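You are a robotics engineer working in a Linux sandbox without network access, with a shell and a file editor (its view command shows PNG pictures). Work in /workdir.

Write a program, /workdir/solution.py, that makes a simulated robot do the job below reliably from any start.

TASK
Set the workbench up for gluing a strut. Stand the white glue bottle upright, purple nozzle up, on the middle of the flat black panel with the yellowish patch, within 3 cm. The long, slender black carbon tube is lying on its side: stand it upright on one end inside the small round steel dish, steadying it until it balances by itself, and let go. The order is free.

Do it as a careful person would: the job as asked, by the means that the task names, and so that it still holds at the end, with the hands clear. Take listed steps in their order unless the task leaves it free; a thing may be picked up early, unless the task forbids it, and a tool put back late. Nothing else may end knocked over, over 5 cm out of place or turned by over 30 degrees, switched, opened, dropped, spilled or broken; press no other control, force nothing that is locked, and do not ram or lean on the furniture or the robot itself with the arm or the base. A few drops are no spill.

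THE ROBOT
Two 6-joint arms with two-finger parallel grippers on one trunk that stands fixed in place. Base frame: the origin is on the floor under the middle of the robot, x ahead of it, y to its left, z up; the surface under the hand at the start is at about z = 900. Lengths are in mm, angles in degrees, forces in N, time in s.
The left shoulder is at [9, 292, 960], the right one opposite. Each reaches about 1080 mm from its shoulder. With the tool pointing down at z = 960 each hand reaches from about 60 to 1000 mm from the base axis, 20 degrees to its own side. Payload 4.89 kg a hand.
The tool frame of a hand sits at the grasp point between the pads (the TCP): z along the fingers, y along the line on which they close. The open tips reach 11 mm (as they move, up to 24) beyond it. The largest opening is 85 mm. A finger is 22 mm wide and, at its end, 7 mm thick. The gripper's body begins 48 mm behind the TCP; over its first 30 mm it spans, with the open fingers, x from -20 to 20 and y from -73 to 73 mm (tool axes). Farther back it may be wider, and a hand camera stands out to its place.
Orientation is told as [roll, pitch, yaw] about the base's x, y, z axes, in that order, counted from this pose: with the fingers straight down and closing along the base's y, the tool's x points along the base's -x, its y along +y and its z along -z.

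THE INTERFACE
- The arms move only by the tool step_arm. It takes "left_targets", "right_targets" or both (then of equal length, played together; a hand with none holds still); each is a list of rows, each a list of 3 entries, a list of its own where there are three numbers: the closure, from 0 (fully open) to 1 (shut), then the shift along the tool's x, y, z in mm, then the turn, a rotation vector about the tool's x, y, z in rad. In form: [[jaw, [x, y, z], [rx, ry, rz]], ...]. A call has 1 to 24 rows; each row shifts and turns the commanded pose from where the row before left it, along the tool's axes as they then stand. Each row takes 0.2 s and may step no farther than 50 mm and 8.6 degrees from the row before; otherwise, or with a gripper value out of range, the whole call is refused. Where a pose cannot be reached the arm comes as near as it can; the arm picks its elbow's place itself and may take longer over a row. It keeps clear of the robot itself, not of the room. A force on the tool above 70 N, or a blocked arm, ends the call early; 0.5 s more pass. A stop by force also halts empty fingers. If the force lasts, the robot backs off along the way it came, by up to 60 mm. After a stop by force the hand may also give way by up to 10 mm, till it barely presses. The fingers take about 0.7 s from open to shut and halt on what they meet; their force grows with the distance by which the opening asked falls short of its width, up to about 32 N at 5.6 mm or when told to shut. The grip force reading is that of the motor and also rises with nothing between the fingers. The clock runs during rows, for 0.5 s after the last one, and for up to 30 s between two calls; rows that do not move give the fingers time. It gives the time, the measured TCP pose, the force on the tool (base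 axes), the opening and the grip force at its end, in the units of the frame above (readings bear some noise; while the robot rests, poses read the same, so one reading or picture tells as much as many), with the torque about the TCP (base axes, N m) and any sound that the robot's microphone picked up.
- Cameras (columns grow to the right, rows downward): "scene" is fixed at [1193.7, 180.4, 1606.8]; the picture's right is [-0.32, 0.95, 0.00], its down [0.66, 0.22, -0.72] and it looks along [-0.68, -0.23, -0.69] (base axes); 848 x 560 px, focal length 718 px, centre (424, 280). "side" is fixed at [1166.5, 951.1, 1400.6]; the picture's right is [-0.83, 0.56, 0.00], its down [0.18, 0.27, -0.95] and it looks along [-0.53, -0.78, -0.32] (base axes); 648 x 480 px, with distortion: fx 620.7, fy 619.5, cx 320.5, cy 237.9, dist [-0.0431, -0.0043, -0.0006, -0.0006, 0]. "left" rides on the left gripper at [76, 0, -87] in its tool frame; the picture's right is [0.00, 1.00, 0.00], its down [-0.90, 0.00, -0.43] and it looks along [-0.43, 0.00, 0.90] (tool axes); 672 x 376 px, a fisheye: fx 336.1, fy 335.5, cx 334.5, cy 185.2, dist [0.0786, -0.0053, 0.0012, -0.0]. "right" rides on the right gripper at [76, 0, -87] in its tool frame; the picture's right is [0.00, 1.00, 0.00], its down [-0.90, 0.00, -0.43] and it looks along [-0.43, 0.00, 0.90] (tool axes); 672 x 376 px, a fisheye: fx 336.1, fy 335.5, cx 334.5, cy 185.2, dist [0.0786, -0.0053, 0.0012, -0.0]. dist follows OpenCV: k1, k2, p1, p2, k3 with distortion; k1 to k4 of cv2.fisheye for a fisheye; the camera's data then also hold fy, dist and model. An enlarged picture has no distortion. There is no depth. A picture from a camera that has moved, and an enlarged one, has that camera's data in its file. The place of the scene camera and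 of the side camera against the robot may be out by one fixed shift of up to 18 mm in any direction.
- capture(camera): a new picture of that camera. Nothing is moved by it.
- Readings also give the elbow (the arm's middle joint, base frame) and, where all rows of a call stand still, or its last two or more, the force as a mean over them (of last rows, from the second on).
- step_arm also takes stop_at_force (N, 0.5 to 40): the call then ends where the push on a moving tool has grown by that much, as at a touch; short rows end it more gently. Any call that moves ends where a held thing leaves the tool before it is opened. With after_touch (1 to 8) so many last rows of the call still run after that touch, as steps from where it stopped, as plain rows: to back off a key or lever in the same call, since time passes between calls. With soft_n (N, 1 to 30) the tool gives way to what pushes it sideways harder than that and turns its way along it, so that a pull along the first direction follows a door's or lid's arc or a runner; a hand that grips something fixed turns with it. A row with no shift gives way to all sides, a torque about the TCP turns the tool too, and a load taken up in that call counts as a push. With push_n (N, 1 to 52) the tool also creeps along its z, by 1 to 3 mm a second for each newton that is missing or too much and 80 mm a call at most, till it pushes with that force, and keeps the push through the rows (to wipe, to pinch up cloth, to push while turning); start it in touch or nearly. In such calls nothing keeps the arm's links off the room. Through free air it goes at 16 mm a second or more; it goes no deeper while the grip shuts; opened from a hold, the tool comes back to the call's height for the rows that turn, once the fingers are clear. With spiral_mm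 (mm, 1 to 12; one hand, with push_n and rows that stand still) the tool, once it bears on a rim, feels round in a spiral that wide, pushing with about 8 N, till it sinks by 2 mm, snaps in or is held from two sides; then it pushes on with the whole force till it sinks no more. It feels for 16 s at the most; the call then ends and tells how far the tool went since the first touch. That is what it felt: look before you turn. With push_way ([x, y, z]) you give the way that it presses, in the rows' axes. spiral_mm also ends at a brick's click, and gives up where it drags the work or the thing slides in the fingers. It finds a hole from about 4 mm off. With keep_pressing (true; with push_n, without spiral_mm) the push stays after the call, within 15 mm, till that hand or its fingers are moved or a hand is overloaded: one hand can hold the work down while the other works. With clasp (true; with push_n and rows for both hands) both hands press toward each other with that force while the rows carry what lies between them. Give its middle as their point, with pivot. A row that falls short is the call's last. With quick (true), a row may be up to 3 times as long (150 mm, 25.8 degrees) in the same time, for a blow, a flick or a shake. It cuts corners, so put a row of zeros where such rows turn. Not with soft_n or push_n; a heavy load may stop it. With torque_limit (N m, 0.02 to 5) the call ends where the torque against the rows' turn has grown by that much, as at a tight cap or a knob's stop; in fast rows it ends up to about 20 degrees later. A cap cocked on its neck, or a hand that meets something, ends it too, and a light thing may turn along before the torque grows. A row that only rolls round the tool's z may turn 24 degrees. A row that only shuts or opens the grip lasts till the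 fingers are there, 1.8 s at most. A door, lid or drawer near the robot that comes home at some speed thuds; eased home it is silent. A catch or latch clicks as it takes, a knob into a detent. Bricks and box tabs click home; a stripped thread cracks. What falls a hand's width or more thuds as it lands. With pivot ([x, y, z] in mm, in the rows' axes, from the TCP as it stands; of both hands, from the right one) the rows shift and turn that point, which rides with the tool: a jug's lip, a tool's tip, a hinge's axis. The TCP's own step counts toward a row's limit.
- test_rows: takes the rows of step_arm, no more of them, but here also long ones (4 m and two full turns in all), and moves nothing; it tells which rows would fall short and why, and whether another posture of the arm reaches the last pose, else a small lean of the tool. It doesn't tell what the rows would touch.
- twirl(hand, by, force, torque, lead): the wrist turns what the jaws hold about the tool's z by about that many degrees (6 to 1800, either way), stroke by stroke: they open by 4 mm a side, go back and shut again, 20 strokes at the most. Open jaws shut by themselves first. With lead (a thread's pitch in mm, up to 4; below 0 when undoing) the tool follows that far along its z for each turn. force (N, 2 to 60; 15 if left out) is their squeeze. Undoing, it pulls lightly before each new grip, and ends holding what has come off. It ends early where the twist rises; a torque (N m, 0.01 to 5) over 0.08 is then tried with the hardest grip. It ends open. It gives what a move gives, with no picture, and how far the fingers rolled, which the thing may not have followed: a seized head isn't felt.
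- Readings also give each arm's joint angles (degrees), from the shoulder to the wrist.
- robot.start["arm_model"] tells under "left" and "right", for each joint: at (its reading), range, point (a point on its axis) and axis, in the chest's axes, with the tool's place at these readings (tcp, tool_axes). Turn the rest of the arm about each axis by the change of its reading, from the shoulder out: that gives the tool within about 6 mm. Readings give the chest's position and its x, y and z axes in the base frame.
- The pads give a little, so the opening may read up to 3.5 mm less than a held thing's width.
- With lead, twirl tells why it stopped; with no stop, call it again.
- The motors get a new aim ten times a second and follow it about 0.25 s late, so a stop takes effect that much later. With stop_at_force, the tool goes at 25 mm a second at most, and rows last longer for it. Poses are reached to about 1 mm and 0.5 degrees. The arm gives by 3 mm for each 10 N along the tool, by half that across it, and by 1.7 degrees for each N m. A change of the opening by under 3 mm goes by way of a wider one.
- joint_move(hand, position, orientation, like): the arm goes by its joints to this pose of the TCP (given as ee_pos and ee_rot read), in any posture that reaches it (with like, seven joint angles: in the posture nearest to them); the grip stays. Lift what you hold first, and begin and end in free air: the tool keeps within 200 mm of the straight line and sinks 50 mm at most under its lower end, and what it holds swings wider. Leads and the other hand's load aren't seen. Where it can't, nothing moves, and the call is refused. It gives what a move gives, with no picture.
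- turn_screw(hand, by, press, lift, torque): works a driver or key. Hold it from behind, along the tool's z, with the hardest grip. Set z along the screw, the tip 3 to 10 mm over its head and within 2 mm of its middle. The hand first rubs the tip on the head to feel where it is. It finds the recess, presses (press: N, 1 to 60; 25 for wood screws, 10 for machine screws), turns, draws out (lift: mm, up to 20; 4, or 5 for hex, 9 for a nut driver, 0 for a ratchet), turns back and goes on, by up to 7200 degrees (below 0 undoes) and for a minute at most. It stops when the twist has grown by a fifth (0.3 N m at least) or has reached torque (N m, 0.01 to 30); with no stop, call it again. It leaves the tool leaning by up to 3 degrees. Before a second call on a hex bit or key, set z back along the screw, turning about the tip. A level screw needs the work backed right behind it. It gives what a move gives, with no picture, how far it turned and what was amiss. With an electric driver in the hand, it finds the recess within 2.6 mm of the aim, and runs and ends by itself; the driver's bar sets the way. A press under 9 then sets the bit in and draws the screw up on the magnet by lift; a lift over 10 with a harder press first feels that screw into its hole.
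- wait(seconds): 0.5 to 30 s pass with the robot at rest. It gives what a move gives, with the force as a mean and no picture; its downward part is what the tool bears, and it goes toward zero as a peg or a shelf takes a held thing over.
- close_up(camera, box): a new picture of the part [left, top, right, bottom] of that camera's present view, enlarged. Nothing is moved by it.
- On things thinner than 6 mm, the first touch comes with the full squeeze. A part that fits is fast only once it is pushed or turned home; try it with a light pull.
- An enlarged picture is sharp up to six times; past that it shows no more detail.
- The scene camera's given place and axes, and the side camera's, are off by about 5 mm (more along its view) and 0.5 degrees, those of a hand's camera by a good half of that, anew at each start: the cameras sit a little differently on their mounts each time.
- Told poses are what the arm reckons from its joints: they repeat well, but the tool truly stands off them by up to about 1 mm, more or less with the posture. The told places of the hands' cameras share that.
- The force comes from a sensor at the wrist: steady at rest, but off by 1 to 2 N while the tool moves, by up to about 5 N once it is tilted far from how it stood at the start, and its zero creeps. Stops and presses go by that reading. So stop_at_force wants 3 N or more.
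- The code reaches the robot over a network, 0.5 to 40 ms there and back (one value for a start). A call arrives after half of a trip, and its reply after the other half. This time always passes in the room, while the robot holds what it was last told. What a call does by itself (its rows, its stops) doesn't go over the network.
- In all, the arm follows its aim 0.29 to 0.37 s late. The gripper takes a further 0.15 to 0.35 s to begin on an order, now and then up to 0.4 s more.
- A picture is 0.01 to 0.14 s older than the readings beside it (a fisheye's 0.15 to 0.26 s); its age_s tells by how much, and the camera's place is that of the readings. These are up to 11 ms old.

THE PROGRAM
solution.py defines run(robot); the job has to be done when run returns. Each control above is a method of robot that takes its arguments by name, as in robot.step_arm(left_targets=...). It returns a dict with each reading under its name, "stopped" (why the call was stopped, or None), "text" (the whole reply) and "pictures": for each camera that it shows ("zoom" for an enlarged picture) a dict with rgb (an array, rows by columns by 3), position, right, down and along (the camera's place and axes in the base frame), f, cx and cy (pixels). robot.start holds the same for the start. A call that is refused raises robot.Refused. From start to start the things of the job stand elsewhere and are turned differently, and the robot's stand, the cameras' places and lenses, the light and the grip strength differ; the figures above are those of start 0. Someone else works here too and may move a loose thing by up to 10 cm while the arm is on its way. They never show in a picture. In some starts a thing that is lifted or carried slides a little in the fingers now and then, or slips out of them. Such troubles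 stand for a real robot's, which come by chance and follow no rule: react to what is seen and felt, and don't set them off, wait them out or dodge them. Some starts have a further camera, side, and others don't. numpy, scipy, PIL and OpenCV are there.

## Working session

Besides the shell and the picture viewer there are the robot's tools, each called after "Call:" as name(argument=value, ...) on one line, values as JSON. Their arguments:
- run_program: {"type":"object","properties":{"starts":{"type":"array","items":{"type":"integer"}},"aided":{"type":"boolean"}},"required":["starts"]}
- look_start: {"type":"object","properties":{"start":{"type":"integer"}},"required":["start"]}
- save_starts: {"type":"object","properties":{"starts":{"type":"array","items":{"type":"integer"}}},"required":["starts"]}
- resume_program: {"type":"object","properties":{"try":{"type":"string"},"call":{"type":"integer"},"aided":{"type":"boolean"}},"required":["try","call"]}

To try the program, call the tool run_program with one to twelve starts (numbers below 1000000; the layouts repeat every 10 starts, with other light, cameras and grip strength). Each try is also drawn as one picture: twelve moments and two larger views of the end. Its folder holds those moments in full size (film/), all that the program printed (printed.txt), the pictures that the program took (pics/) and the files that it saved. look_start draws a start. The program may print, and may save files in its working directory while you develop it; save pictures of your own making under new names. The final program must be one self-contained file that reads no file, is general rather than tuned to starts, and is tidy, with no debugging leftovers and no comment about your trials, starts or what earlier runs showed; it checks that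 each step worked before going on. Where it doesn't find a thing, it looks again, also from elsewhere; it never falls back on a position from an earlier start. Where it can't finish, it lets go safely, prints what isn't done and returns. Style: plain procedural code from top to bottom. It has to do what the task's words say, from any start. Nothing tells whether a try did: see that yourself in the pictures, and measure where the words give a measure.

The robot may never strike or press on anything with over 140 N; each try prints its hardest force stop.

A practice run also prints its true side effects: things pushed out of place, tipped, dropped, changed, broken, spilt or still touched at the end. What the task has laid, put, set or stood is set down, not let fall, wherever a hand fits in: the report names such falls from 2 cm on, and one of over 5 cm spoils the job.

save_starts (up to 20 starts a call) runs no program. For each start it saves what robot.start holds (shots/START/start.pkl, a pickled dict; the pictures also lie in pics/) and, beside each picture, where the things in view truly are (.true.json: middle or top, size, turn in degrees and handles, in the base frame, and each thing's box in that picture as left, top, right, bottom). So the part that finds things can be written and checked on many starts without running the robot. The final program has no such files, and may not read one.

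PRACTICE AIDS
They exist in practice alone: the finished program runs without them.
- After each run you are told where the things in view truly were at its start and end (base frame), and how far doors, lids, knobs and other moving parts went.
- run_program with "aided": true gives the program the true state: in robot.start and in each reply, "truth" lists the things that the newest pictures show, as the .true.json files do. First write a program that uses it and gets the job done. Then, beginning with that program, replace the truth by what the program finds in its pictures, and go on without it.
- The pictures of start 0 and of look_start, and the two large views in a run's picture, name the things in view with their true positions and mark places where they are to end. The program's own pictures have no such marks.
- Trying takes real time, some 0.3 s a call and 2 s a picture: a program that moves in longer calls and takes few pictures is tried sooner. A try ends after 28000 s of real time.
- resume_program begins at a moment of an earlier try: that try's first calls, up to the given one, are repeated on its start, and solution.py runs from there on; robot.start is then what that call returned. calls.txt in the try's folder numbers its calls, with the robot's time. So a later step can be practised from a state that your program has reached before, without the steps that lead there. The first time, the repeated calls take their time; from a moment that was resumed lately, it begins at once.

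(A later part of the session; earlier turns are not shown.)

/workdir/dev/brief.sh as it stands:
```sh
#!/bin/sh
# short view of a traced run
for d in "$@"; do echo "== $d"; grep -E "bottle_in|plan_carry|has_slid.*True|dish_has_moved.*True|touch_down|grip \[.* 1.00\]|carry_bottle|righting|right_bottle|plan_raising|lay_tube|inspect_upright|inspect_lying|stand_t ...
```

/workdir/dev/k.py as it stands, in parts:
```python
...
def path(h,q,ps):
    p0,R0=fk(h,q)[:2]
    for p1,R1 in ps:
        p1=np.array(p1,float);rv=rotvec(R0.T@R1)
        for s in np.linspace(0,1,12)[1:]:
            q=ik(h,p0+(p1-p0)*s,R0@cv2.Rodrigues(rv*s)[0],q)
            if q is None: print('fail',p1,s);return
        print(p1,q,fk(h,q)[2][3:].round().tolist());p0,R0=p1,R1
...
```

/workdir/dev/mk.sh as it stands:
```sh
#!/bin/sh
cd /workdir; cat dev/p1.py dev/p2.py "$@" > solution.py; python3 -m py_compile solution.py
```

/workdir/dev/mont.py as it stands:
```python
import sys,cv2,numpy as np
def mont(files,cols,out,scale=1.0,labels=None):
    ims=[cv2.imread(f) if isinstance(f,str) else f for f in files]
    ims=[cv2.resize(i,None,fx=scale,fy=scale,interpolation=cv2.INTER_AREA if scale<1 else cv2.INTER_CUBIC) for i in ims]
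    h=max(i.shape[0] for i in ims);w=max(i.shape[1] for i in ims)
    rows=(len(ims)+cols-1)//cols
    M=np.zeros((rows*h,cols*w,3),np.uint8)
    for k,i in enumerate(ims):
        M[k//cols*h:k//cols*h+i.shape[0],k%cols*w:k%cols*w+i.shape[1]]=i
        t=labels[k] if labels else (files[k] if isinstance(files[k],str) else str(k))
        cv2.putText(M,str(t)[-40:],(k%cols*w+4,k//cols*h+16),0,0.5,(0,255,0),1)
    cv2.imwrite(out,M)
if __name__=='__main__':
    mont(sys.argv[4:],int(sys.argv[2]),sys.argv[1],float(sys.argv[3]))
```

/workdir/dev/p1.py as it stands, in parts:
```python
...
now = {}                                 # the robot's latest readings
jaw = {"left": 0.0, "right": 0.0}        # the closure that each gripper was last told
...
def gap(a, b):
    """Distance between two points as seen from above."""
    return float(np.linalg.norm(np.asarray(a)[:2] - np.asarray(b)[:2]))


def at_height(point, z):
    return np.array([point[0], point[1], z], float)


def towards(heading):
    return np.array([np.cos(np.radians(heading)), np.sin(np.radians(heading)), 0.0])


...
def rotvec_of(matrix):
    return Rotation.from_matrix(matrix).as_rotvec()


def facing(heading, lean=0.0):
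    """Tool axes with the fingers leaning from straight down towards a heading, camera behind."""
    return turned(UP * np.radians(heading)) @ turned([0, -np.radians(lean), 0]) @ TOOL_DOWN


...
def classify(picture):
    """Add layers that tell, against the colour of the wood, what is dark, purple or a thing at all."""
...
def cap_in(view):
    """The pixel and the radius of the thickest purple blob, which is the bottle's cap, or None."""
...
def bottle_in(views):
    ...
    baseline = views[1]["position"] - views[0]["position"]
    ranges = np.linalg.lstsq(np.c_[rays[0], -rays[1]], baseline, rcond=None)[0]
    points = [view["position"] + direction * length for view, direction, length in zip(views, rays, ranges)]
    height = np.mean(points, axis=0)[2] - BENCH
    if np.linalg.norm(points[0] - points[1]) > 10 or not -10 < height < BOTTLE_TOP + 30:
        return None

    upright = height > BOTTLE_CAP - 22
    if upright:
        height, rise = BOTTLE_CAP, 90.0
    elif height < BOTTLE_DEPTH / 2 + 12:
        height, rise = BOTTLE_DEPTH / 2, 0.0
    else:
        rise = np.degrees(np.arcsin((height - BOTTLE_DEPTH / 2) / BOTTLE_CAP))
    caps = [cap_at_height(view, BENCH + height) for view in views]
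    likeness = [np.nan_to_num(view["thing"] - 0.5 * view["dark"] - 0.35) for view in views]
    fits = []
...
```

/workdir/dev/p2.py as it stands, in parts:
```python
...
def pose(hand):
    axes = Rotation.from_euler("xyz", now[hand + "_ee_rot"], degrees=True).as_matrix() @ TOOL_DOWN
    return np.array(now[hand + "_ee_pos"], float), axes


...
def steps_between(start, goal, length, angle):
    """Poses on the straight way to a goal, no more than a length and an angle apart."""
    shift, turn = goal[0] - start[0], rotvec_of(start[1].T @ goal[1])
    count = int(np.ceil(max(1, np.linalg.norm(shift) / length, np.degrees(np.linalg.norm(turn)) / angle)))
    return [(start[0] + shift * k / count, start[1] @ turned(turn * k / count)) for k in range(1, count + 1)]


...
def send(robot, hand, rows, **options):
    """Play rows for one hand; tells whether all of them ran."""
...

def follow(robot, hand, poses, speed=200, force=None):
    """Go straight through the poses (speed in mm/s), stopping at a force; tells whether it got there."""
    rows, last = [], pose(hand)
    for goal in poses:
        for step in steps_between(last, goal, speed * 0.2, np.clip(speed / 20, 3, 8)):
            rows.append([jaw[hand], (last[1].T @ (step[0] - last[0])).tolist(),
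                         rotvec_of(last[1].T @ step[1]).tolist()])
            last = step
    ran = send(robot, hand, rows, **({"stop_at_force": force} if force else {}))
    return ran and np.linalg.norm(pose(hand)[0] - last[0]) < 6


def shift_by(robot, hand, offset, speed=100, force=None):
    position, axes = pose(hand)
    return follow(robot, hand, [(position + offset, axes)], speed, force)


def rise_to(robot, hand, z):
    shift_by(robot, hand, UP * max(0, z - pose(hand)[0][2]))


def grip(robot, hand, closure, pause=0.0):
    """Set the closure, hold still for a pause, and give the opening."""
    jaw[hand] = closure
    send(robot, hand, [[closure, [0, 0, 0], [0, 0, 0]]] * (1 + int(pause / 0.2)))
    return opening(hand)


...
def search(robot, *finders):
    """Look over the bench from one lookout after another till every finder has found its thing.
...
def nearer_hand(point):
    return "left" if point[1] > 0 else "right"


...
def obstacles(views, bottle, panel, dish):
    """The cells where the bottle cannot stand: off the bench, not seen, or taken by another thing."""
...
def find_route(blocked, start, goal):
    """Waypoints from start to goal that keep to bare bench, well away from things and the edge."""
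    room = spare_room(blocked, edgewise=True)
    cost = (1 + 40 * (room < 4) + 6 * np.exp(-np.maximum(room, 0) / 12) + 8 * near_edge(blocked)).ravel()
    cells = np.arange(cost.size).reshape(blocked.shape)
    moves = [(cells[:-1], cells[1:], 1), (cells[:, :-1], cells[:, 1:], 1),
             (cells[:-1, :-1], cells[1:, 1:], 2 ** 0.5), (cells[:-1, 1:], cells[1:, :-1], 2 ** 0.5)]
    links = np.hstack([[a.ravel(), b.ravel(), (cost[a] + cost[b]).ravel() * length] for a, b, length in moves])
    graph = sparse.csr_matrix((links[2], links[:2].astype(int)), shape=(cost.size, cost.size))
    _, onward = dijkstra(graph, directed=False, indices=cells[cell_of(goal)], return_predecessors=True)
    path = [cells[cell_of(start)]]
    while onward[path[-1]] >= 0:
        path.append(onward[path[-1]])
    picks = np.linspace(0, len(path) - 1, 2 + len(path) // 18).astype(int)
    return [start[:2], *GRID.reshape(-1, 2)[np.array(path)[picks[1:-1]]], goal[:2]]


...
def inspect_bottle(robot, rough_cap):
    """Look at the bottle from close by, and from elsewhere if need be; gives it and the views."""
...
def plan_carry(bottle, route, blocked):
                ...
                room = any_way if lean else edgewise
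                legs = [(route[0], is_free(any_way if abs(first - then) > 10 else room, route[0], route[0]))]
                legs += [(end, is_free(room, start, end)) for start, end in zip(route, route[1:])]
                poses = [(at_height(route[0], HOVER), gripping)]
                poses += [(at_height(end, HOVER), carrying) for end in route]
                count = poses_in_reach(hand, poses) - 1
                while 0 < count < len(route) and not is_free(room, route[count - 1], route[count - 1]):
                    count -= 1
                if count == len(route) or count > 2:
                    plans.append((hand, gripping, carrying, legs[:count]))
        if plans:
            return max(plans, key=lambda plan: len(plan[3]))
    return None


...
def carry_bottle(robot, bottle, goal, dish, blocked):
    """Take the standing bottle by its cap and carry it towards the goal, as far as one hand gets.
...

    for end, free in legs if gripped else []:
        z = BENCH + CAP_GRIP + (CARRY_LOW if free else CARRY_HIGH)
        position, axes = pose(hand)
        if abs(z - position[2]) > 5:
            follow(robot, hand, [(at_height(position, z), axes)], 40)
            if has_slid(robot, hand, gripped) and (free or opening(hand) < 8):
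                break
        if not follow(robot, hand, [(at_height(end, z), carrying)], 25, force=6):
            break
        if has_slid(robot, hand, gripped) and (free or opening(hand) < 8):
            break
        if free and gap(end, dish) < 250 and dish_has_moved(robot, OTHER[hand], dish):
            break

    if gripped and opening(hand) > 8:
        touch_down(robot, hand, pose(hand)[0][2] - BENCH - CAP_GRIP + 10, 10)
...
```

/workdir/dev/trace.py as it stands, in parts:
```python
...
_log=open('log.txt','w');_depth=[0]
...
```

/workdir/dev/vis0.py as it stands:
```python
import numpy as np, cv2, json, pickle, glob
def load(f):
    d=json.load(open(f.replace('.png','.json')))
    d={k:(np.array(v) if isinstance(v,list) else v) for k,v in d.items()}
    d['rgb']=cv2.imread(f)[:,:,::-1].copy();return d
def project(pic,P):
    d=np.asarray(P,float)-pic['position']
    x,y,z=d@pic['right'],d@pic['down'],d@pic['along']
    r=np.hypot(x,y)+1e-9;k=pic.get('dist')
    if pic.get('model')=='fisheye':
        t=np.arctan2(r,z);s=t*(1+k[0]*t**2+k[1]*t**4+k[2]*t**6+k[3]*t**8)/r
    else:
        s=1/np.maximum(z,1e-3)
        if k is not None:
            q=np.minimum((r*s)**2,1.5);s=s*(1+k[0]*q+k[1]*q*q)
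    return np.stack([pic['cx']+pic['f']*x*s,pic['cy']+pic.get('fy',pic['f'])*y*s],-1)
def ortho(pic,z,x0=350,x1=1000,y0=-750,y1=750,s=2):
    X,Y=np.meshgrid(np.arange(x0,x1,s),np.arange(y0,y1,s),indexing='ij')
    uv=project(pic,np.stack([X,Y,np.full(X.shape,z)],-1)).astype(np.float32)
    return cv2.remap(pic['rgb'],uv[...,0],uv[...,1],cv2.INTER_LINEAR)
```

```bash
cd /workdir && cat > dev/diffs.py <<'E'
import sys,json,cv2,numpy as np,glob,re
sys.path.insert(0,'dev')
from vis0 import load,ortho
from mont import mont
ims=[];lab=[]
for d in sys.argv[1:]:
    parts=[]
    for hand,(y0,y1) in(('right',(-750,0)),('left',(0,750))):
        vs=[load(f) for f in sorted(glob.glob(f'{d}/pics/*_{hand}.png'))[1:]]
        vs=[v for v in vs if abs(v['position'][2]-1450)<5]
        a,b=[cv2.GaussianBlur(ortho(v,905,400,1100,y0,y1,4),(0,0),1).astype(int) for v in (vs[0],vs[-1])]
        parts.append(np.clip(np.abs(a-b)*3,0,255).astype(np.uint8))
    ims.append(np.hstack(parts));lab.append(d[-8:])
mont(ims,4,'/tmp/m.png',0.85,lab)
E
python3 dev/diffs.py runs/011_start* runs/012_start*
```

```text
(no output)
```

View /tmp/m.png

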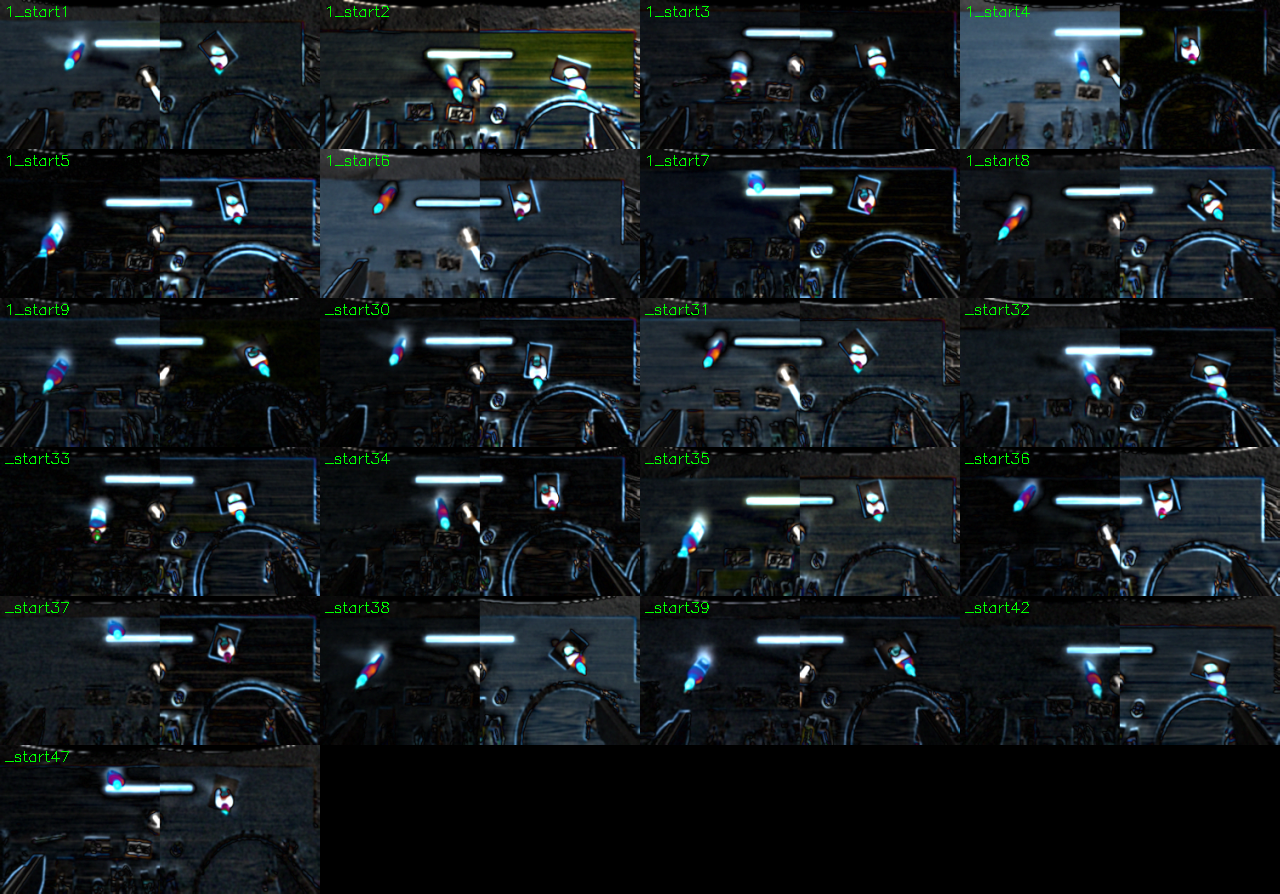

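```bash
cd /workdir && python3 - <<'E'
s=open('dev/p2.py').read()
old=s[s.index('def follow('):s.index('def shift_by')]
s=s.replace(old,'''def follow(robot, hand, poses, speed=200, force=None):
    """Go straight through the poses (speed in mm/s), stopping at a force; tells whether it got there.

    A free move ends with a short rest, since a picture shows the moment before it was asked for.
    """
    rows, last = [], pose(hand)
    for goal in poses:
        for step in steps_between(last, goal, speed * 0.2, np.clip(speed / 20, 3, 8)):
            rows.append([jaw[hand], (last[1].T @ (step[0] - last[0])).tolist(),
                         rotvec_of(last[1].T @ step[1]).tolist()])
            last = step
    ran = send(robot, hand, rows, stop_at_force=force) if force else send(robot, hand, rows + rest(hand, 0.4))
    return ran and np.linalg.norm(pose(hand)[0] - last[0]) < 6


''')
s=s.replace('''def follow(''','''def rest(hand, seconds):
    return [[jaw[hand], [0, 0, 0], [0, 0, 0]]] * round(seconds / 0.2)


def follow(''')
s=s.replace('''    send(robot, hand, [[closure, [0, 0, 0], [0, 0, 0]]] * (1 + int(pause / 0.2)))
''','''    send(robot, hand, rest(hand, 0.2 + pause))
''')
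s=s.replace('2 + len(path) // 18','2 + len(path) // 13').replace('or count > 2:','or count > 3:')
s=s.replace('''[(at_height(end, z), carrying)], 25, force=6)''','''[(at_height(end, z), carrying)], 25, force=4.5)''')
open('dev/p2.py','w').write(s)
E
grep -n "force=4.5\|// 13\|count > 3\|rest(" dev/p2.py; cat dev/lib0.py | head -60; cat dev/quiet.py
```

```text
87:def rest(hand, seconds):
102:    ran = send(robot, hand, rows, stop_at_force=force) if force else send(robot, hand, rows + rest(hand, 0.4))
118:    send(robot, hand, rest(hand, 0.2 + pause))
228:    picks = np.linspace(0, len(path) - 1, 2 + len(path) // 13).astype(int)
290:                if count == len(route) or count > 3:
334:        if not follow(robot, hand, [(at_height(end, z), carrying)], 25, force=4.5):
import numpy as np, cv2, pickle
from scipy.spatial.transform import Rotation as Rot
DOWN=np.diag([-1.,1.,-1.])
S={}
def rot(axis,deg): 
    return cv2.Rodrigues(np.asarray(axis,float)*np.radians(deg))[0]
def rpy(r,p,y): return rot([0,0,1],y)@rot([0,1,0],p)@rot([1,0,0],r)@DOWN
def rotvec(R): return Rot.from_matrix(R).as_rotvec()
def pose(h):
    r=S['last']; return np.array(r[h+'_ee_pos']),rpy(*r[h+'_ee_rot'])
def fk(h,q):
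    m=S['model'][h]; R=np.eye(3); t=np.zeros(3); pts=[];axs=[]
    for i in range(7):
        a=np.array(m['axis'][i]);p=np.array(m['point'][i])
        pts.append(R@p+t);axs.append(R@a)
        if i==2: continue
        Q=rot(a/np.linalg.norm(a),q[i]-m['at'][i])
        t=t+R@(p-Q@p);R=R@Q
    c=S['chest']
    return R@np.array(m['tcp'])+t+c,R@np.array(m['tool_axes']).T,np.array(pts)+c,np.array(axs)
def ik(h,p,R,q):
    q=np.array(q,float)
    for it in range(40):
        P,Q,pts,axs=fk(h,q)
        e=np.r_[p-P,200*rotvec(R@Q.T)]
        if np.linalg.norm(e)<0.5: return q
        J=np.vstack([np.cross(axs,P-pts).T,200*axs.T])
        d=J.T@np.linalg.solve(J@J.T+25*np.eye(6),e)
        q+=np.degrees(d)*min(1,0.3/np.abs(d).max())
    return None
def init(robot):
    S['robot']=robot;S['last']=robot.start;S['model']=robot.start.get('arm_model');S['chest']=np.array(robot.start['chest position'])
    S['jaw']={'left':0.,'right':0.}
def rows_to(p0,R0,p1,R1,jaw,step=45,turn=8):
    rv=rotvec(R0.T@R1)
    n=int(max(1,np.ceil(np.linalg.norm(p1-p0)/step),np.ceil(np.degrees(np.linalg.norm(rv))/turn)))
    out=[];R=R0
    for i in range(n):
        out.append([jaw,(R.T@(p1-p0)/n).tolist(),(rv/n).tolist()])
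        R=R@cv2.Rodrigues(rv/n)[0]
    return out
def send(h,rows,**kw):
    for i in range(0,len(rows),24):
        r=S['robot'].step_arm(**{h+'_targets':rows[i:i+24]},**kw);S['last']=r
        if r['stopped']: print('STOP',r['stopped']);break
    return r
def move(h,p,R=None,step=45,turn=8,**kw):
    p0,R0=pose(h)
    if R is None:R=R0
    r=send(h,rows_to(p0,R0,np.array(p,float),R,S['jaw'][h],step,turn),**kw)
    p1,R1=pose(h)
    print(h,'move',np.round(p,1),'err',np.round(p1-p,1),round(np.degrees(np.linalg.norm(rotvec(R.T@R1))),2),'F',r[h+'_wrist_force'],'M',r[h+'_moment'],'w',r[h+'_grip_width'],'t',r['time_s'],list(r['pictures']))
    return r
def grip(h,j,n=1):
    S['jaw'][h]=j
    r=send(h,[[j,[0,0,0],[0,0,0]]]*n)
    print(h,'grip',j,r[h+'_grip_width'],r[h+'_grasp_force'],r[h+'_wrist_force'],r[h+'_moment'],r['time_s'])
    return r
def truth(cam='scene'):
    r=S['robot'].capture(camera=cam)
V=[0]
_move=move;_grip=grip
def move(h,p,R=None,step=45,turn=8,**kw):
    p0,R0=pose(h)
    if R is None:R=R0
    return send(h,rows_to(p0,R0,np.array(p,float),R,S['jaw'][h],step,turn),**kw)
def grip(h,j,n=1):
    S['jaw'][h]=j
    return send(h,[[j,[0,0,0],[0,0,0]]]*n)
def send(h,rows,**kw):
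    for i in range(0,len(rows),24):
        r=S['robot'].step_arm(**{h+'_targets':rows[i:i+24]},**kw);S['last']=r
        if r['stopped']:
            if 'as was asked' not in r['stopped']: print('STOP',r['stopped'][:90])
            break
    return r
```

```bash
cd /workdir && cat > dev/knock.py <<'E'


# ---- development harness: knocks the bottle over somewhere, then runs the real program
_real_run=run
LAY={(619,-366):0,(625,-384):1,(730,-147):2,(710,-283):3,(669,-188):4,(777,-478):5,(611,-424):6,(541,-212):7,(698,-476):8,(710,-454):9}
SC={0:((650,-350),-90),1:((680,-330),90),2:((660,250),20),3:((680,-400),180),4:((610,313),60),5:((720,-20),90),6:((720,-250),180),7:((680,200),-135),8:((700,-450),-30),9:((700,330),135)}
def run(robot):
    now.update(robot.start)
    b=[t for t in robot.start['truth'] if t['name']=='glue bottle'][0]['centre']
    lay=min(LAY,key=lambda k:gap(k,b));P,d=SC[LAY[lay]];P=np.array([*P,900.])
    for _ in range(10):
        (rough_cap, panel, dish), views = search(robot, rough_cap_in, panel_in, dish_in)
        bottle, cv = inspect_bottle(robot, rough_cap)
        if gap(bottle['cap'],P)<25: break
        carry_bottle(robot,bottle,P,dish,obstacles(views+cv,bottle,panel,dish))
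    h=nearer_hand(P);c=bottle['cap'];R=facing(0)
    grip(robot,h,1.0)
    follow(robot,h,[(at_height(c-towards(d)*50,1140),R),(at_height(c-towards(d)*50,1050),R)])
    follow(robot,h,[(at_height(c+towards(d)*55,1040),R)],150)
    rise_to(robot,h,1200);grip(robot,h,0.0)
    r=robot.capture(camera='scene')
    _log.write('KNOCKED '+str([(t['name'],t['centre'],t.get('yaw')) for t in r['truth'] if t['name'] in('glue bottle','carbon tube','steel dish')])+'\n')
    m=now['arm_model'];robot.start.update({k:v for k,v in now.items()})
    _real_run(robot)
E
dev/mk.sh dev/trace.py dev/knock.py
```

```text
(no output)
```

Call:
run_program(starts=[20,21,22,23,24,25,26,27,28,29], aided=true)

```text
start 20: the program ran to its end; ended at 310 s after 219 calls; force stops 0; side effects: none; picture: runs/013_start20/film.png
truly, at the start (base frame, mm): glue bottle middle [619.0, -366.0, 987.0], turned 172.0 degrees; carbon panel middle [700.0, 272.0, 902.0], turned -7.0 degrees; carbon tube middle [603.0, -50.0, 911.0], turned -90.0 degrees; steel dish middle [740.0, -20.0, 921.0], turned -90.0 degrees; short red lead middle [870.0, -253.0, 916.0], turned -90.0 degrees; clamped circuit board middle [870.0, -290.0, 909.0], turned -90.0 degrees
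truly, at the end (base frame, mm): glue bottle middle [695.0, 275.0, 991.0], turned 90.0 degrees; carbon panel middle [700.0, 272.0, 902.0], turned -7.0 degrees; carbon tube middle [737.0, -20.0, 1107.0], turned -147.0 degrees; steel dish middle [740.0, -20.0, 921.0], turned -90.0 degrees
truly, parts that move: shrink sleeve slides from -12 (shut) to 76 (open) mm: -0 at the start, -0 to -0 on the way, -0 at the end; outer jig screw turns from 0 (shut) to 612 (open) degrees: 0 at the start, 0 to 0 on the way, 0 at the end; near jig screw turns from 0 (shut) to 612 (open) degrees: 0 at the start, 0 to 0 on the way, 0 at the end; hot air switch turns from 0 (shut) to 24 (open) degrees: -0 at the start, -0 to -0 on the way, -0 at the end; bench scale tare button slides from 0 (shut) to 2 (open) mm: -0 at the start, -0 to -0 on the way, -0 at the end; wrench jaw slides from -4 (shut) to 16 (open) mm: 0 at the start, 0 to 0 on the way, 0 at the end
The glue bottle stands on the panel.
The tube stands in the dish.

start 21: the program ran to its end; ended at 296 s after 199 calls; force stops 0; side effects: none; picture: runs/013_start21/film.png
truly, at the start (base frame, mm): glue bottle middle [625.0, -384.0, 987.0], turned -39.0 degrees; carbon panel middle [638.0, 274.0, 902.0], turned 38.0 degrees; carbon tube middle [603.0, -100.0, 911.0], turned -90.0 degrees; steel dish middle [740.0, -70.0, 921.0], turned -90.0 degrees
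truly, at the end (base frame, mm): glue bottle middle [637.0, 268.0, 991.0], turned -88.0 degrees; carbon panel middle [638.0, 274.0, 902.0], turned 38.0 degrees; carbon tube middle [740.0, -71.0, 1107.0], turned -144.0 degrees; steel dish middle [740.0, -70.0, 921.0], turned -90.0 degrees
truly, parts that move: shrink sleeve slides from -12 (shut) to 76 (open) mm: -0 at the start, -0 to -0 on the way, -0 at the end; outer jig screw turns from 0 (shut) to 612 (open) degrees: 0 at the start, 0 to 0 on the way, 0 at the end; near jig screw turns from 0 (shut) to 612 (open) degrees: 0 at the start, 0 to 0 on the way, 0 at the end; hot air switch turns from 0 (shut) to 24 (open) degrees: -0 at the start, -0 to -0 on the way, -0 at the end; wrench thumb screw turns from -315 (shut) to 1440 (open) degrees: 0 at the start, 0 to 0 on the way, 0 at the end
The glue bottle stands on the panel.
The tube stands in the dish.

start 22: the program ran to its end; ended at 382 s after 261 calls; force stops 0; side effects: none; picture: runs/013_start22/film.png
truly, at the start (base frame, mm): glue bottle middle [730.0, -147.0, 987.0], turned -136.0 degrees; carbon panel middle [742.0, 425.0, 902.0], turned -108.0 degrees; carbon tube middle [653.0, -50.0, 911.0], turned -90.0 degrees; steel dish middle [790.0, -20.0, 921.0], turned -90.0 degrees
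truly, at the end (base frame, mm): glue bottle middle [752.0, 430.0, 991.0], turned -55.0 degrees; carbon panel middle [742.0, 425.0, 902.0], turned -107.0 degrees; carbon tube middle [788.0, -19.0, 1107.0], turned -139.0 degrees; steel dish middle [790.0, -20.0, 921.0], turned -90.0 degrees
truly, parts that move: shrink sleeve slides from -12 (shut) to 76 (open) mm: -0 at the start, -0 to -0 on the way, -0 at the end; outer jig screw turns from 0 (shut) to 612 (open) degrees: 0 at the start, 0 to 0 on the way, 0 at the end; near jig screw turns from 0 (shut) to 612 (open) degrees: 0 at the start, 0 to 0 on the way, 0 at the end; wrench thumb screw turns from -315 (shut) to 1440 (open) degrees: 0 at the start, 0 to 0 on the way, 0 at the end; wrench jaw slides from -4 (shut) to 16 (open) mm: 0 at the start, 0 to 0 on the way, 0 at the end
The glue bottle stands on the panel.
The tube stands in the dish.

start 23: the program ran to its end; ended at 447 s after 305 calls; force stops 0; side effects: none; picture: runs/013_start23/film.png
truly, at the start (base frame, mm): glue bottle middle [710.0, -283.0, 987.0], turned -108.0 degrees; carbon panel middle [639.0, 349.0, 902.0], turned -76.0 degrees; carbon tube middle [553.0, -50.0, 911.0], turned -90.0 degrees; steel dish middle [690.0, -20.0, 921.0], turned -90.0 degrees
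truly, at the end (base frame, mm): glue bottle middle [640.0, 351.0, 991.0], turned 92.0 degrees; carbon panel middle [639.0, 349.0, 902.0], turned -76.0 degrees; carbon tube middle [687.0, -21.0, 1107.0], turned -169.0 degrees; steel dish middle [690.0, -20.0, 921.0], turned -90.0 degrees
truly, parts that move: shrink sleeve slides from -12 (shut) to 76 (open) mm: -0 at the start, -0 to -0 on the way, -0 at the end; outer jig screw turns from 0 (shut) to 612 (open) degrees: 0 at the start, 0 to 0 on the way, 0 at the end; near jig screw turns from 0 (shut) to 612 (open) degrees: 0 at the start, 0 to 0 on the way, 0 at the end; hot air switch turns from 0 (shut) to 24 (open) degrees: -0 at the start, -0 to -0 on the way, -0 at the end; wrench thumb screw turns from -315 (shut) to 1440 (open) degrees: 0 at the start, 0 to 0 on the way, 0 at the end; wrench jaw slides from -4 (shut) to 16 (open) mm: 0 at the start, 0 to 0 on the way, 0 at the end
The glue bottle stands on the panel.
The tube stands in the dish.

start 24: the program ran to its end; ended at 305 s after 208 calls; force stops 0; side effects: none; picture: runs/013_start24/film.png
truly, at the start (base frame, mm): glue bottle middle [669.0, -188.0, 987.0], turned 12.0 degrees; carbon panel middle [610.0, 313.0, 902.0], turned 1.0 degrees; carbon tube middle [553.0, -100.0, 911.0], turned -90.0 degrees; steel dish middle [690.0, -70.0, 921.0], turned -90.0 degrees; brushless motor middle [820.0, 40.0, 923.0], turned -90.0 degrees
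truly, at the end (base frame, mm): glue bottle middle [607.0, 312.0, 991.0], turned 93.0 degrees; carbon panel middle [610.0, 313.0, 902.0], turned 1.0 degrees; carbon tube middle [688.0, -69.0, 1107.0], turned -143.0 degrees; steel dish middle [690.0, -70.0, 921.0], turned -90.0 degrees
truly, parts that move: shrink sleeve slides from -12 (shut) to 76 (open) mm: -0 at the start, -0 to -0 on the way, -0 at the end; outer jig screw turns from 0 (shut) to 612 (open) degrees: 0 at the start, 0 to 0 on the way, 0 at the end; near jig screw turns from 0 (shut) to 612 (open) degrees: 0 at the start, 0 to 0 on the way, 0 at the end; wrench thumb screw turns from -315 (shut) to 1440 (open) degrees: 0 at the start, 0 to 0 on the way, 0 at the end; wrench jaw slides from -4 (shut) to 16 (open) mm: 0 at the start, 0 to 0 on the way, 0 at the end
The glue bottle stands on the panel.
The tube stands in the dish.

start 25: the program ran to its end; ended at 293 s after 203 calls; force stops 0; side effects: none; picture: runs/013_start25/film.png
truly, at the start (base frame, mm): glue bottle middle [777.0, -478.0, 987.0], turned -148.0 degrees; carbon panel middle [646.0, 339.0, 902.0], turned -166.0 degrees; carbon tube middle [653.0, -50.0, 911.0], turned -90.0 degrees; steel dish middle [790.0, -20.0, 921.0], turned -90.0 degrees
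truly, at the end (base frame, mm): glue bottle middle [646.0, 337.0, 991.0], turned -89.0 degrees; carbon panel middle [646.0, 339.0, 902.0], turned -166.0 degrees; carbon tube middle [787.0, -21.0, 1107.0], turned -178.0 degrees; steel dish middle [790.0, -20.0, 921.0], turned -90.0 degrees
truly, parts that move: shrink sleeve slides from -12 (shut) to 76 (open) mm: -0 at the start, -0 to -0 on the way, -0 at the end; bench scale tare button slides from 0 (shut) to 2 (open) mm: -0 at the start, -0 to -0 on the way, -0 at the end; hot air switch turns from 0 (shut) to 24 (open) degrees: -0 at the start, -0 to -0 on the way, -0 at the end; outer jig screw turns from 0 (shut) to 612 (open) degrees: 0 at the start, 0 to 0 on the way, 0 at the end; near jig screw turns from 0 (shut) to 612 (open) degrees: 0 at the start, 0 to 0 on the way, 0 at the end
The glue bottle stands on the panel.
The tube stands in the dish.

start 26: the program ran to its end; ended at 658 s after 377 calls; force stops 0; side effects: glue tipped; picture: runs/013_start26/film.png
truly, at the start (base frame, mm): glue bottle middle [611.0, -424.0, 987.0], turned -22.0 degrees; carbon panel middle [638.0, 208.0, 902.0], turned 15.0 degrees; carbon tube middle [653.0, -100.0, 911.0], turned -90.0 degrees; steel dish middle [790.0, -70.0, 921.0], turned -90.0 degrees
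truly, at the end (base frame, mm): glue bottle middle [543.0, -257.0, 921.0], turned -99.0 degrees; carbon panel middle [638.0, 208.0, 902.0], turned 15.0 degrees; carbon tube middle [791.0, -70.0, 1107.0], turned -138.0 degrees; steel dish middle [790.0, -70.0, 921.0], turned -90.0 degrees
truly, parts that move: shrink sleeve slides from -12 (shut) to 76 (open) mm: -0 at the start, -0 to -0 on the way, -0 at the end; outer jig screw turns from 0 (shut) to 612 (open) degrees: 0 at the start, 0 to 0 on the way, 0 at the end; hot air switch turns from 0 (shut) to 24 (open) degrees: -0 at the start, -0 to -0 on the way, -0 at the end; near jig screw turns from 0 (shut) to 612 (open) degrees: 0 at the start, 0 to 0 on the way, 0 at the end
Not done: the glue bottle does not stand on the middle of the panel.
The tube stands in the dish.

start 27: the program ran to its end; ended at 800 s after 490 calls; force stops 0; side effects: glue tipped; picture: runs/013_start27/film.png
truly, at the start (base frame, mm): glue bottle middle [541.0, -212.0, 987.0], turned 68.0 degrees; carbon panel middle [626.0, 300.0, 902.0], turned 164.0 degrees; carbon tube middle [603.0, -50.0, 911.0], turned -90.0 degrees; steel dish middle [740.0, -20.0, 921.0], turned -90.0 degrees; brushless motor middle [870.0, 90.0, 923.0], turned -90.0 degrees; short red lead middle [870.0, -253.0, 916.0], turned -90.0 degrees; carbon motor plate middle [870.0, -100.0, 921.0], turned -97.0 degrees
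truly, at the end (base frame, mm): glue bottle middle [570.0, 209.0, 921.0], turned 84.0 degrees; carbon panel middle [626.0, 300.0, 902.0], turned 164.0 degrees; carbon tube middle [740.0, -21.0, 1107.0], turned -176.0 degrees; steel dish middle [740.0, -20.0, 921.0], turned -90.0 degrees
truly, parts that move: shrink sleeve slides from -12 (shut) to 76 (open) mm: -0 at the start, -0 to -0 on the way, -0 at the end; outer jig screw turns from 0 (shut) to 612 (open) degrees: 0 at the start, 0 to 0 on the way, 0 at the end; near jig screw turns from 0 (shut) to 612 (open) degrees: 0 at the start, 0 to 0 on the way, 0 at the end
Not done: the glue bottle does not stand on the middle of the panel.
The tube stands in the dish.

start 28: the program ran to its end; ended at 325 s after 214 calls; force stops 0; side effects: none; picture: runs/013_start28/film.png
truly, at the start (base frame, mm): glue bottle middle [698.0, -476.0, 987.0], turned -53.0 degrees; carbon panel middle [654.0, 410.0, 902.0], turned 140.0 degrees; carbon tube middle [603.0, -50.0, 911.0], turned -90.0 degrees; steel dish middle [740.0, -20.0, 921.0], turned -90.0 degrees; brushless motor middle [870.0, 90.0, 923.0], turned -90.0 degrees
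truly, at the end (base frame, mm): glue bottle middle [651.0, 411.0, 991.0], turned -89.0 degrees; carbon panel middle [654.0, 410.0, 902.0], turned 140.0 degrees; carbon tube middle [738.0, -19.0, 1107.0], turned -161.0 degrees; steel dish middle [740.0, -20.0, 921.0], turned -90.0 degrees
truly, parts that move: shrink sleeve slides from -12 (shut) to 76 (open) mm: -0 at the start, -0 to -0 on the way, -0 at the end; throttle dial turns from 0 (shut) to 270 (open) degrees: 0 at the start, 0 to 0 on the way, 0 at the end; hot air switch turns from 0 (shut) to 24 (open) degrees: -0 at the start, -0 to -0 on the way, -0 at the end; outer jig screw turns from 0 (shut) to 612 (open) degrees: 0 at the start, 0 to 0 on the way, 0 at the end; near jig screw turns from 0 (shut) to 612 (open) degrees: 0 at the start, 0 to 0 on the way, 0 at the end; wrench thumb screw turns from -315 (shut) to 1440 (open) degrees: 0 at the start, 0 to 0 on the way, 0 at the end; wrench jaw slides from -4 (shut) to 16 (open) mm: 0 at the start, 0 to 0 on the way, 0 at the end
The glue bottle stands on the panel.
The tube stands in the dish.

start 29: the program ran to its end; ended at 738 s after 449 calls; force stops 0; side effects: glue tipped; picture: runs/013_start29/film.png
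truly, at the start (base frame, mm): glue bottle middle [710.0, -454.0, 987.0], turned 50.0 degrees; carbon panel middle [655.0, 445.0, 902.0], turned 119.0 degrees; carbon tube middle [603.0, 0.0, 911.0], turned -90.0 degrees; steel dish middle [740.0, 30.0, 921.0], turned -90.0 degrees; brushless motor middle [870.0, 140.0, 923.0], turned -90.0 degrees
truly, at the end (base frame, mm): glue bottle middle [583.0, 324.0, 921.0], turned 91.0 degrees; carbon panel middle [655.0, 445.0, 902.0], turned 119.0 degrees; carbon tube middle [736.0, 32.0, 1107.0], turned -169.0 degrees; steel dish middle [740.0, 30.0, 921.0], turned -90.0 degrees
truly, parts that move: shrink sleeve slides from -12 (shut) to 76 (open) mm: -0 at the start, -0 to -0 on the way, -0 at the end; hot air switch turns from 0 (shut) to 24 (open) degrees: -0 at the start, -0 to -0 on the way, -0 at the end; bench scale tare button slides from 0 (shut) to 2 (open) mm: -0 at the start, -0 to -0 on the way, -0 at the end; throttle dial turns from 0 (shut) to 270 (open) degrees: 0 at the start, 0 to 0 on the way, 0 at the end; outer jig screw turns from 0 (shut) to 612 (open) degrees: 0 at the start, 0 to 0 on the way, 0 at the end; near jig screw turns from 0 (shut) to 612 (open) degrees: 0 at the start, 0 to 0 on the way, 0 at the end; wrench jaw slides from -4 (shut) to 16 (open) mm: 0 at the start, 0 to 0 on the way, 0 at the end; wrench thumb screw turns from -315 (shut) to 1440 (open) degrees: 0 at the start, 0 to 0 on the way, 0 at the end
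Not done: the glue bottle does not stand on the middle of the panel.
The tube stands in the dish.
```

```bash
cd /workdir; for s in 20 21 22 23 24 25 26 27 28 29; do echo "== $s $(grep KNOCKED runs/013_start$s/log.txt | sed -E "s/.*\('glue bottle', (\[[^]]*\], [^)]*)\).*/\1/")"; sed -n '/KNOCKED/,$p' runs/013_start$s/log.txt | grep -E "bottle_in|plan_righting" | sed -E 's/axis:\[[^]]*\]//; s/upright:/u/; s/ +/ /g; s/\.[0-9]+//g' | cut -c1-150 | awk '!/uTrue/' | head -6; done
```

```text
== 20 [660.0, -471.0, 932.0], 0.0
66 bottle_in -> {cap:[659, -527, 943] uFalse rise:9 heading:273}
69 plan_righting -> [right [10: [[656, -464, 1063] R[0, 36, -87]] .. [[657, -465, 1023] R[0, -45, -45]]]]
== 21 [676.0, -213.0, 932.0], 178.0
66 bottle_in -> {cap:[674, -159, 921] uFalse rise:0 heading:87}
69 plan_righting -> [right [10: [[671, -222, 1056] R[0, 45, 87]] .. [[672, -222, 1023] R[0, -45, 45]]]]
== 22 [764.0, 258.0, 921.0], -86.0
119 bottle_in -> {cap:[825, 262, 921] uFalse rise:0 heading:6}
122 plan_righting -> [left [10: [[761, 255, 1056] R[0, 0, 6]] .. [[660, 380, 988] R[0, 0, 90]]]]
166 bottle_in -> None
170 bottle_in -> None
177 bottle_in -> None
181 bottle_in -> None
== 23 [575.0, -403.0, 921.0], -88.0
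101 bottle_in -> {cap:[520, -404, 921] uFalse rise:0 heading:183}
103 plan_righting -> [right [10: [[584, -401, 1056] R[0, 45, -177]] .. [[585, -400, 1023] R[0, -45, -45]]]]
== 24 [745.0, 305.0, 922.0], 94.0
134 bottle_in -> {cap:[805, 308, 921] uFalse rise:0 heading:3}
136 plan_righting -> [left [10: [[741, 305, 1056] R[0, 35, 3]] .. [[727, 297, 1023] R[0, -55, 3]]]]
== 25 [711.0, 101.0, 932.0], 179.0
119 bottle_in -> {cap:[706, 157, 937] uFalse rise:6 heading:93}
121 plan_righting -> [left [10: [[709, 94, 1060] R[0, 38, 93]] .. [[722, 147, 1023] R[0, -45, 45]]]]
== 26 [581.0, -251.0, 923.0], -93.0
75 bottle_in -> {cap:[522, -246, 921] uFalse rise:0 heading:39}
77 plan_righting -> [right [10: [[472, -286, 1056] R[0, 45, 39]] .. [[632, -357, 1023] R[0, -45, 39]]]]
101 bottle_in -> {cap:[522, -246, 921] uFalse rise:0 heading:39}
103 plan_righting -> [right [10: [[472, -287, 1056] R[0, 45, 39]] .. [[632, -360, 1023] R[0, -45, 39]]]]
126 bottle_in -> {cap:[522, -246, 921] uFalse rise:0 heading:39}
129 plan_righting -> [right [10: [[472, -286, 1056] R[0, 45, 39]] .. [[632, -360, 1023] R[0, -45, 39]]]]
== 27 [570.0, 209.0, 921.0], 84.0
140 bottle_in -> {cap:[516, 212, 921] uFalse rise:0 heading:339}
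143 plan_righting -> [left [10: [[456, 235, 1056] R[0, 45, -21]] .. [[582, 300, 1023] R[0, -45, -21]]]]
166 bottle_in -> {cap:[516, 212, 921] uFalse rise:0 heading:339}
168 plan_righting -> [left [10: [[456, 235, 1056] R[0, 45, -21]] .. [[582, 300, 1023] R[0, -45, -21]]]]
191 bottle_in -> {cap:[515, 212, 921] uFalse rise:0 heading:339}
193 plan_righting -> [left [10: [[456, 235, 1056] R[0, 45, -21]] .. [[582, 297, 1023] R[0, -45, -21]]]]
== 28 [812.0, -434.0, 921.0], -79.0
30 bottle_in -> {cap:[874, -420, 921] uFalse rise:0 heading:12}
33 plan_righting -> [right [10: [[811, -433, 1056] R[0, 0, 12]] .. [[660, -380, 988] R[0, 0, 90]]]]
78 bottle_in -> {cap:[660, -324, 921] uFalse rise:0 heading:90}
80 plan_righting -> [right [10: [[660, -388, 1056] R[0, 45, 90]] .. [[660, -387, 1023] R[0, -45, 45]]]]
== 29 [583.0, 324.0, 921.0], 91.0
146 bottle_in -> {cap:[523, 323, 921] uFalse rise:0 heading:6}
148 plan_righting -> [left [10: [[460, 316, 1056] R[0, 45, 6]] .. [[572, 417, 1023] R[0, -45, 6]]]]
171 bottle_in -> {cap:[523, 323, 921] uFalse rise:0 heading:6}
174 plan_righting -> [left [10: [[460, 316, 1056] R[0, 45, 6]] .. [[572, 420, 1023] R[0, -45, 6]]]]
197 bottle_in -> {cap:[524, 323, 921] uFalse rise:0 heading:3}
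199 plan_righting -> [left [10: [[460, 319, 1056] R[0, 45, 3]] .. [[572, 417, 1023] R[0, -45, 3]]]]
```

```bash
cd /workdir && ls runs/013_start22/pics | sed -n '1,8p' | tr '\n' ' '; for s in 22 23; do sed -n '/KNOCKED/,/place_bottle/p' runs/013_start$s/log.txt > /tmp/log.txt; dev/brief.sh /tmp | sed -E 's/ +/ /g; s/\.[0-9]+//g' | cut -c1-140 | head -32; done
```

```text
000_left.json 000_left.png 000_right.json 000_right.png 000_scene.json 000_scene.png 000_side.json 000_side.png == /tmp
119 bottle_in -> {cap:[825, 262, 921] upright:False rise:0 heading:6}
122 plan_righting -> [left [10: [[761, 255, 1056] R[0, 0, 6]] .. [[660, 380, 988] R[0, 0, 90]]]]
131 grip [left 1] -> 65 at [762, 255, 926] w65 F[0, -0, -0] 
151 touch_down [left 67 10] -> True at [658, 380, 929] w65 F[-0, 0, -2] stop2
157 right_bottle -> None
166 bottle_in -> None
170 bottle_in -> None
177 bottle_in -> None
181 bottle_in -> None
188 bottle_in -> None
192 bottle_in -> None
200 bottle_in -> None
204 bottle_in -> {cap:[654, 439, 921] upright:False rise:0 heading:87}
206 plan_righting -> [left [10: [[651, 375, 1056] R[0, 45, 87]] .. [[652, 375, 1023] R[0, -45, 45]]]]
215 grip [left 1] -> 65 at [652, 375, 926] w65 F[-1, -0, 1] 
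231 touch_down [left 103 10] -> True at [651, 375, 985] w65 F[0, 2, -1] stop3
237 right_bottle -> None
245 bottle_in -> {cap:[629, 364, 1042] upright:True rise:90 heading:87}
245 plan_carry -> [left R[0, 0, 87] R[0, 0, 90] [8: [[629, 364] False] .. [[742, 420] True]]]
256 grip [left 1] -> 30 at [632, 365, 1050] w30 F[0, -0, 2] 
281 touch_down [left 28 10] -> True at [742, 420, 1055] w30 F[-0, -0, -2] stop2
284 carry_bottle -> None
293 bottle_in -> {cap:[752, 429, 1042] upright:True rise:90 heading:120}
293 place_bottle -> True
== /tmp
101 bottle_in -> {cap:[520, -404, 921] upright:False rise:0 heading:183}
103 plan_righting -> [right [10: [[584, -401, 1056] R[0, 45, -177]] .. [[585, -400, 1023] R[0, -45, -45]]]]
116 grip [right 1] -> 65 at [585, -401, 926] w65 F[0, 0, -0] 
137 touch_down [right 102 10] -> True at [585, -400, 978] w65 F[-1, -1, -3] stop3
143 right_bottle -> None
151 bottle_in -> {cap:[588, -404, 1042] upright:True rise:90 heading:42}
151 plan_carry -> [right R[0, 0, 42] R[0, 0, 90] [19: [[588, -404] True] .. [[637, 157] True]]]
162 grip [right 1] -> 29 at [588, -404, 1049] w29 F[-0, -0, -0] 
171 follow [right [[[640, -342, 1068] R[0, 0, 90]]] 25] -> False at [623, -370, 1069] w28 F[0, -0, -0] stop3
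173 touch_down [right 29 10] -> True at [623, -370, 1069] w28 F[0, -0, -2] stop3
177 carry_bottle -> None
186 bottle_in -> {cap:[621, -370, 1042] upright:True rise:90 heading:99}
186 plan_carry -> [right R[0, 0, 99] R[0, 0, 90] [17: [[621, -370] True] .. [[637, 127] True]]]
197 grip [right 1] -> 29 at [619, -372, 1050] w29 F[-0, -0, 0] 
209 follow [right [[[637, -247, 1068] R[0, 0, 90]]] 25] -> False at [638, -252, 1072] w23 F[-1, 0, 4] stop6
211 touch_down [right 32 10] -> True at [638, -253, 1072] w22 F[0, 0, -2] stop3
215 carry_bottle -> None
224 bottle_in -> {cap:[613, -257, 1042] upright:True rise:90 heading:96}
224 plan_carry -> [right R[0, 0, 96] R[0, 0, 90] [14: [[613, -257] True] .. [[637, 155] True]]]
236 grip [right 1] -> 29 at [612, -258, 1050] w29 F[-0, -0, 0] 
237 SLID
240 touch_down [right 28 10] -> True at [612, -258, 1068] w29 F[-0, -0, -0] stop3
243 carry_bottle -> None
252 bottle_in -> {cap:[608, -257, 1042] upright:True rise:90 heading:96}
252 plan_carry -> [right R[0, 0, 96] R[0, 0, 90] [14: [[608, -257] True] .. [[637, 155] True]]]
264 grip [right 1] -> 29 at [607, -259, 1049] w29 F[-0, -0, -0] 
293 follow [right [[[637, 122, 1068] R[0, 0, 90]]] 25] -> False at [630, 104, 1070] w29 F[-0, 0, -0] stop5
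295 touch_down [right 30 10] -> True at [630, 103, 1070] w29 F[0, -1, -2] stop3
299 carry_bottle -> None
308 bottle_in -> {cap:[626, 100, 1042] upright:True rise:90 heading:90}
308 plan_carry -> [left R[0, 0, 90] R[0, 0, 90] [9: [[626, 100] True] .. [[637, 347] True]]]
```

View /workdir/runs/013_start22/film.png

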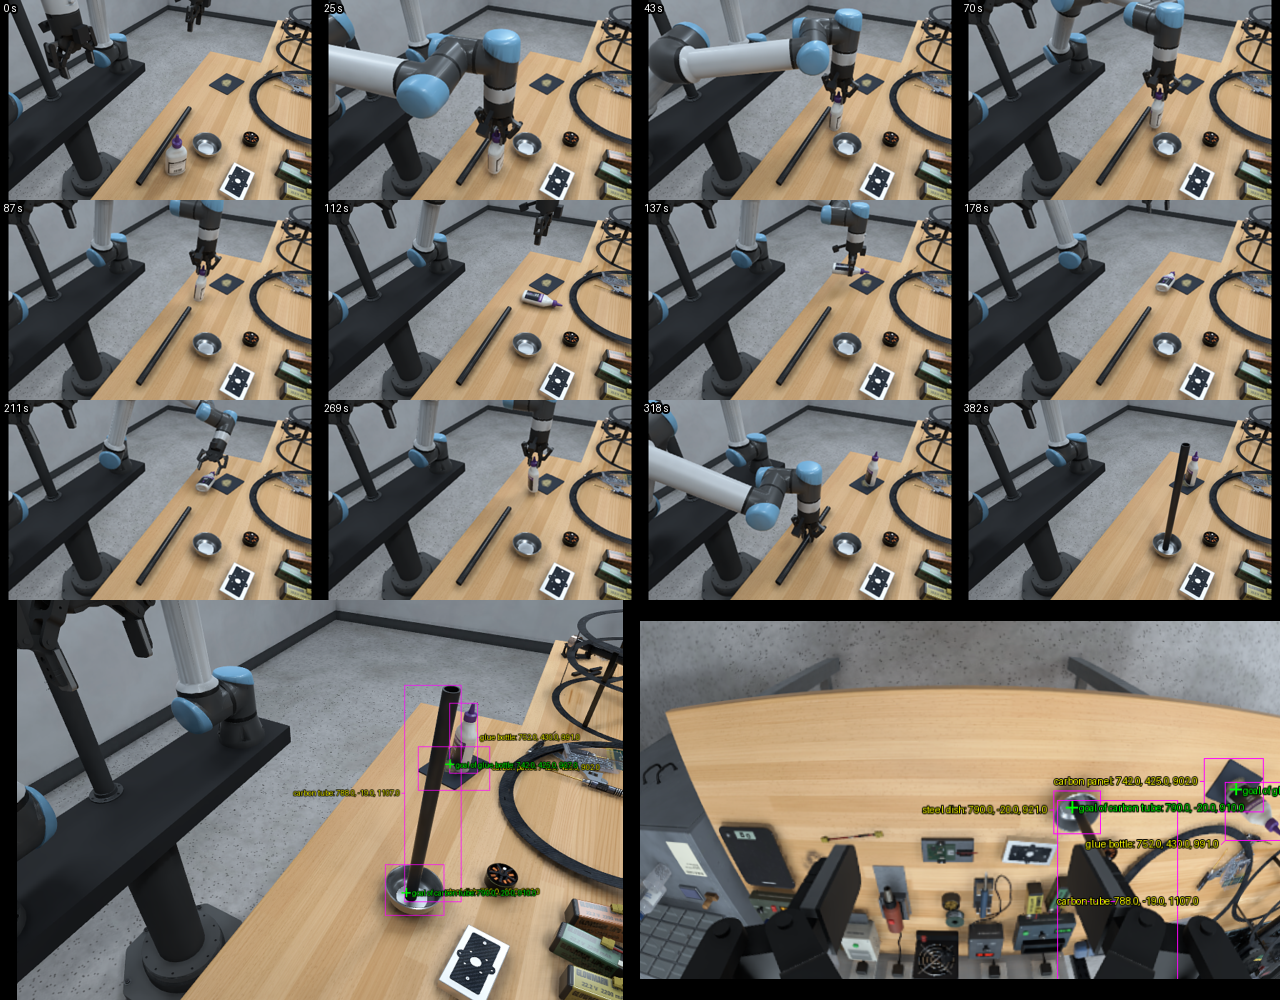

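```bash
cd /workdir && cat > dev/fallen.py <<'E'
import sys,json,cv2,numpy as np,glob,re
sys.path.insert(0,'dev')
from vis0 import load
# pairs of close views of a lying bottle, with the true middle and heading
def pairs():
    out=[]
    HEAD={20:270,21:88,22:4,23:182,24:4,25:89,26:177,27:174,28:11,29:181}
    for s in range(20,30):
        d=f'runs/013_start{s}'
        fs=sorted(glob.glob(d+'/pics/*.png'));k=[i for i,f in enumerate(fs) if 'scene' in f][-1]
        mid=eval(re.search(r"glue bottle', (\[.*?\])",[l for l in open(d+'/log.txt') if 'KNOCKED' in l][0]).group(1))
        close=[f for f in fs[k+1:] if 1290<load(f)['position'][2]<1350]
        out.append((close[:2],np.array(mid),HEAD[s]))
        if s==22:
            c=[f for f in close if load(f)['position'][2]>1295]
            for j in range(2,18,2): out.append((c[j:j+2],np.array([652,383,921]),88))
        if s==28: out.append((close[2:4],np.array([660,-380,921]),90))
    return out
if __name__=='__main__':
    from p1 import *
    from mont import mont
    P=pairs();ims=[]
    for i in (3,4,14,17):
        for f in P[i][0]:
            v=classify(load(f));im=v['rgb'][:,:,::-1].copy();c=cap_in(v)
            e=v['purple']^ndimage.binary_erosion(v['purple']);im[e]=(0,255,0)
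            if c: cv2.circle(im,tuple(int(x) for x in c[0]),3,(0,0,255),-1)
            ims.append(im[:250,170:500])
    mont(ims,4,'/tmp/m.png',1.0)
E
python3 dev/fallen.py
```

```text
(no output)
```

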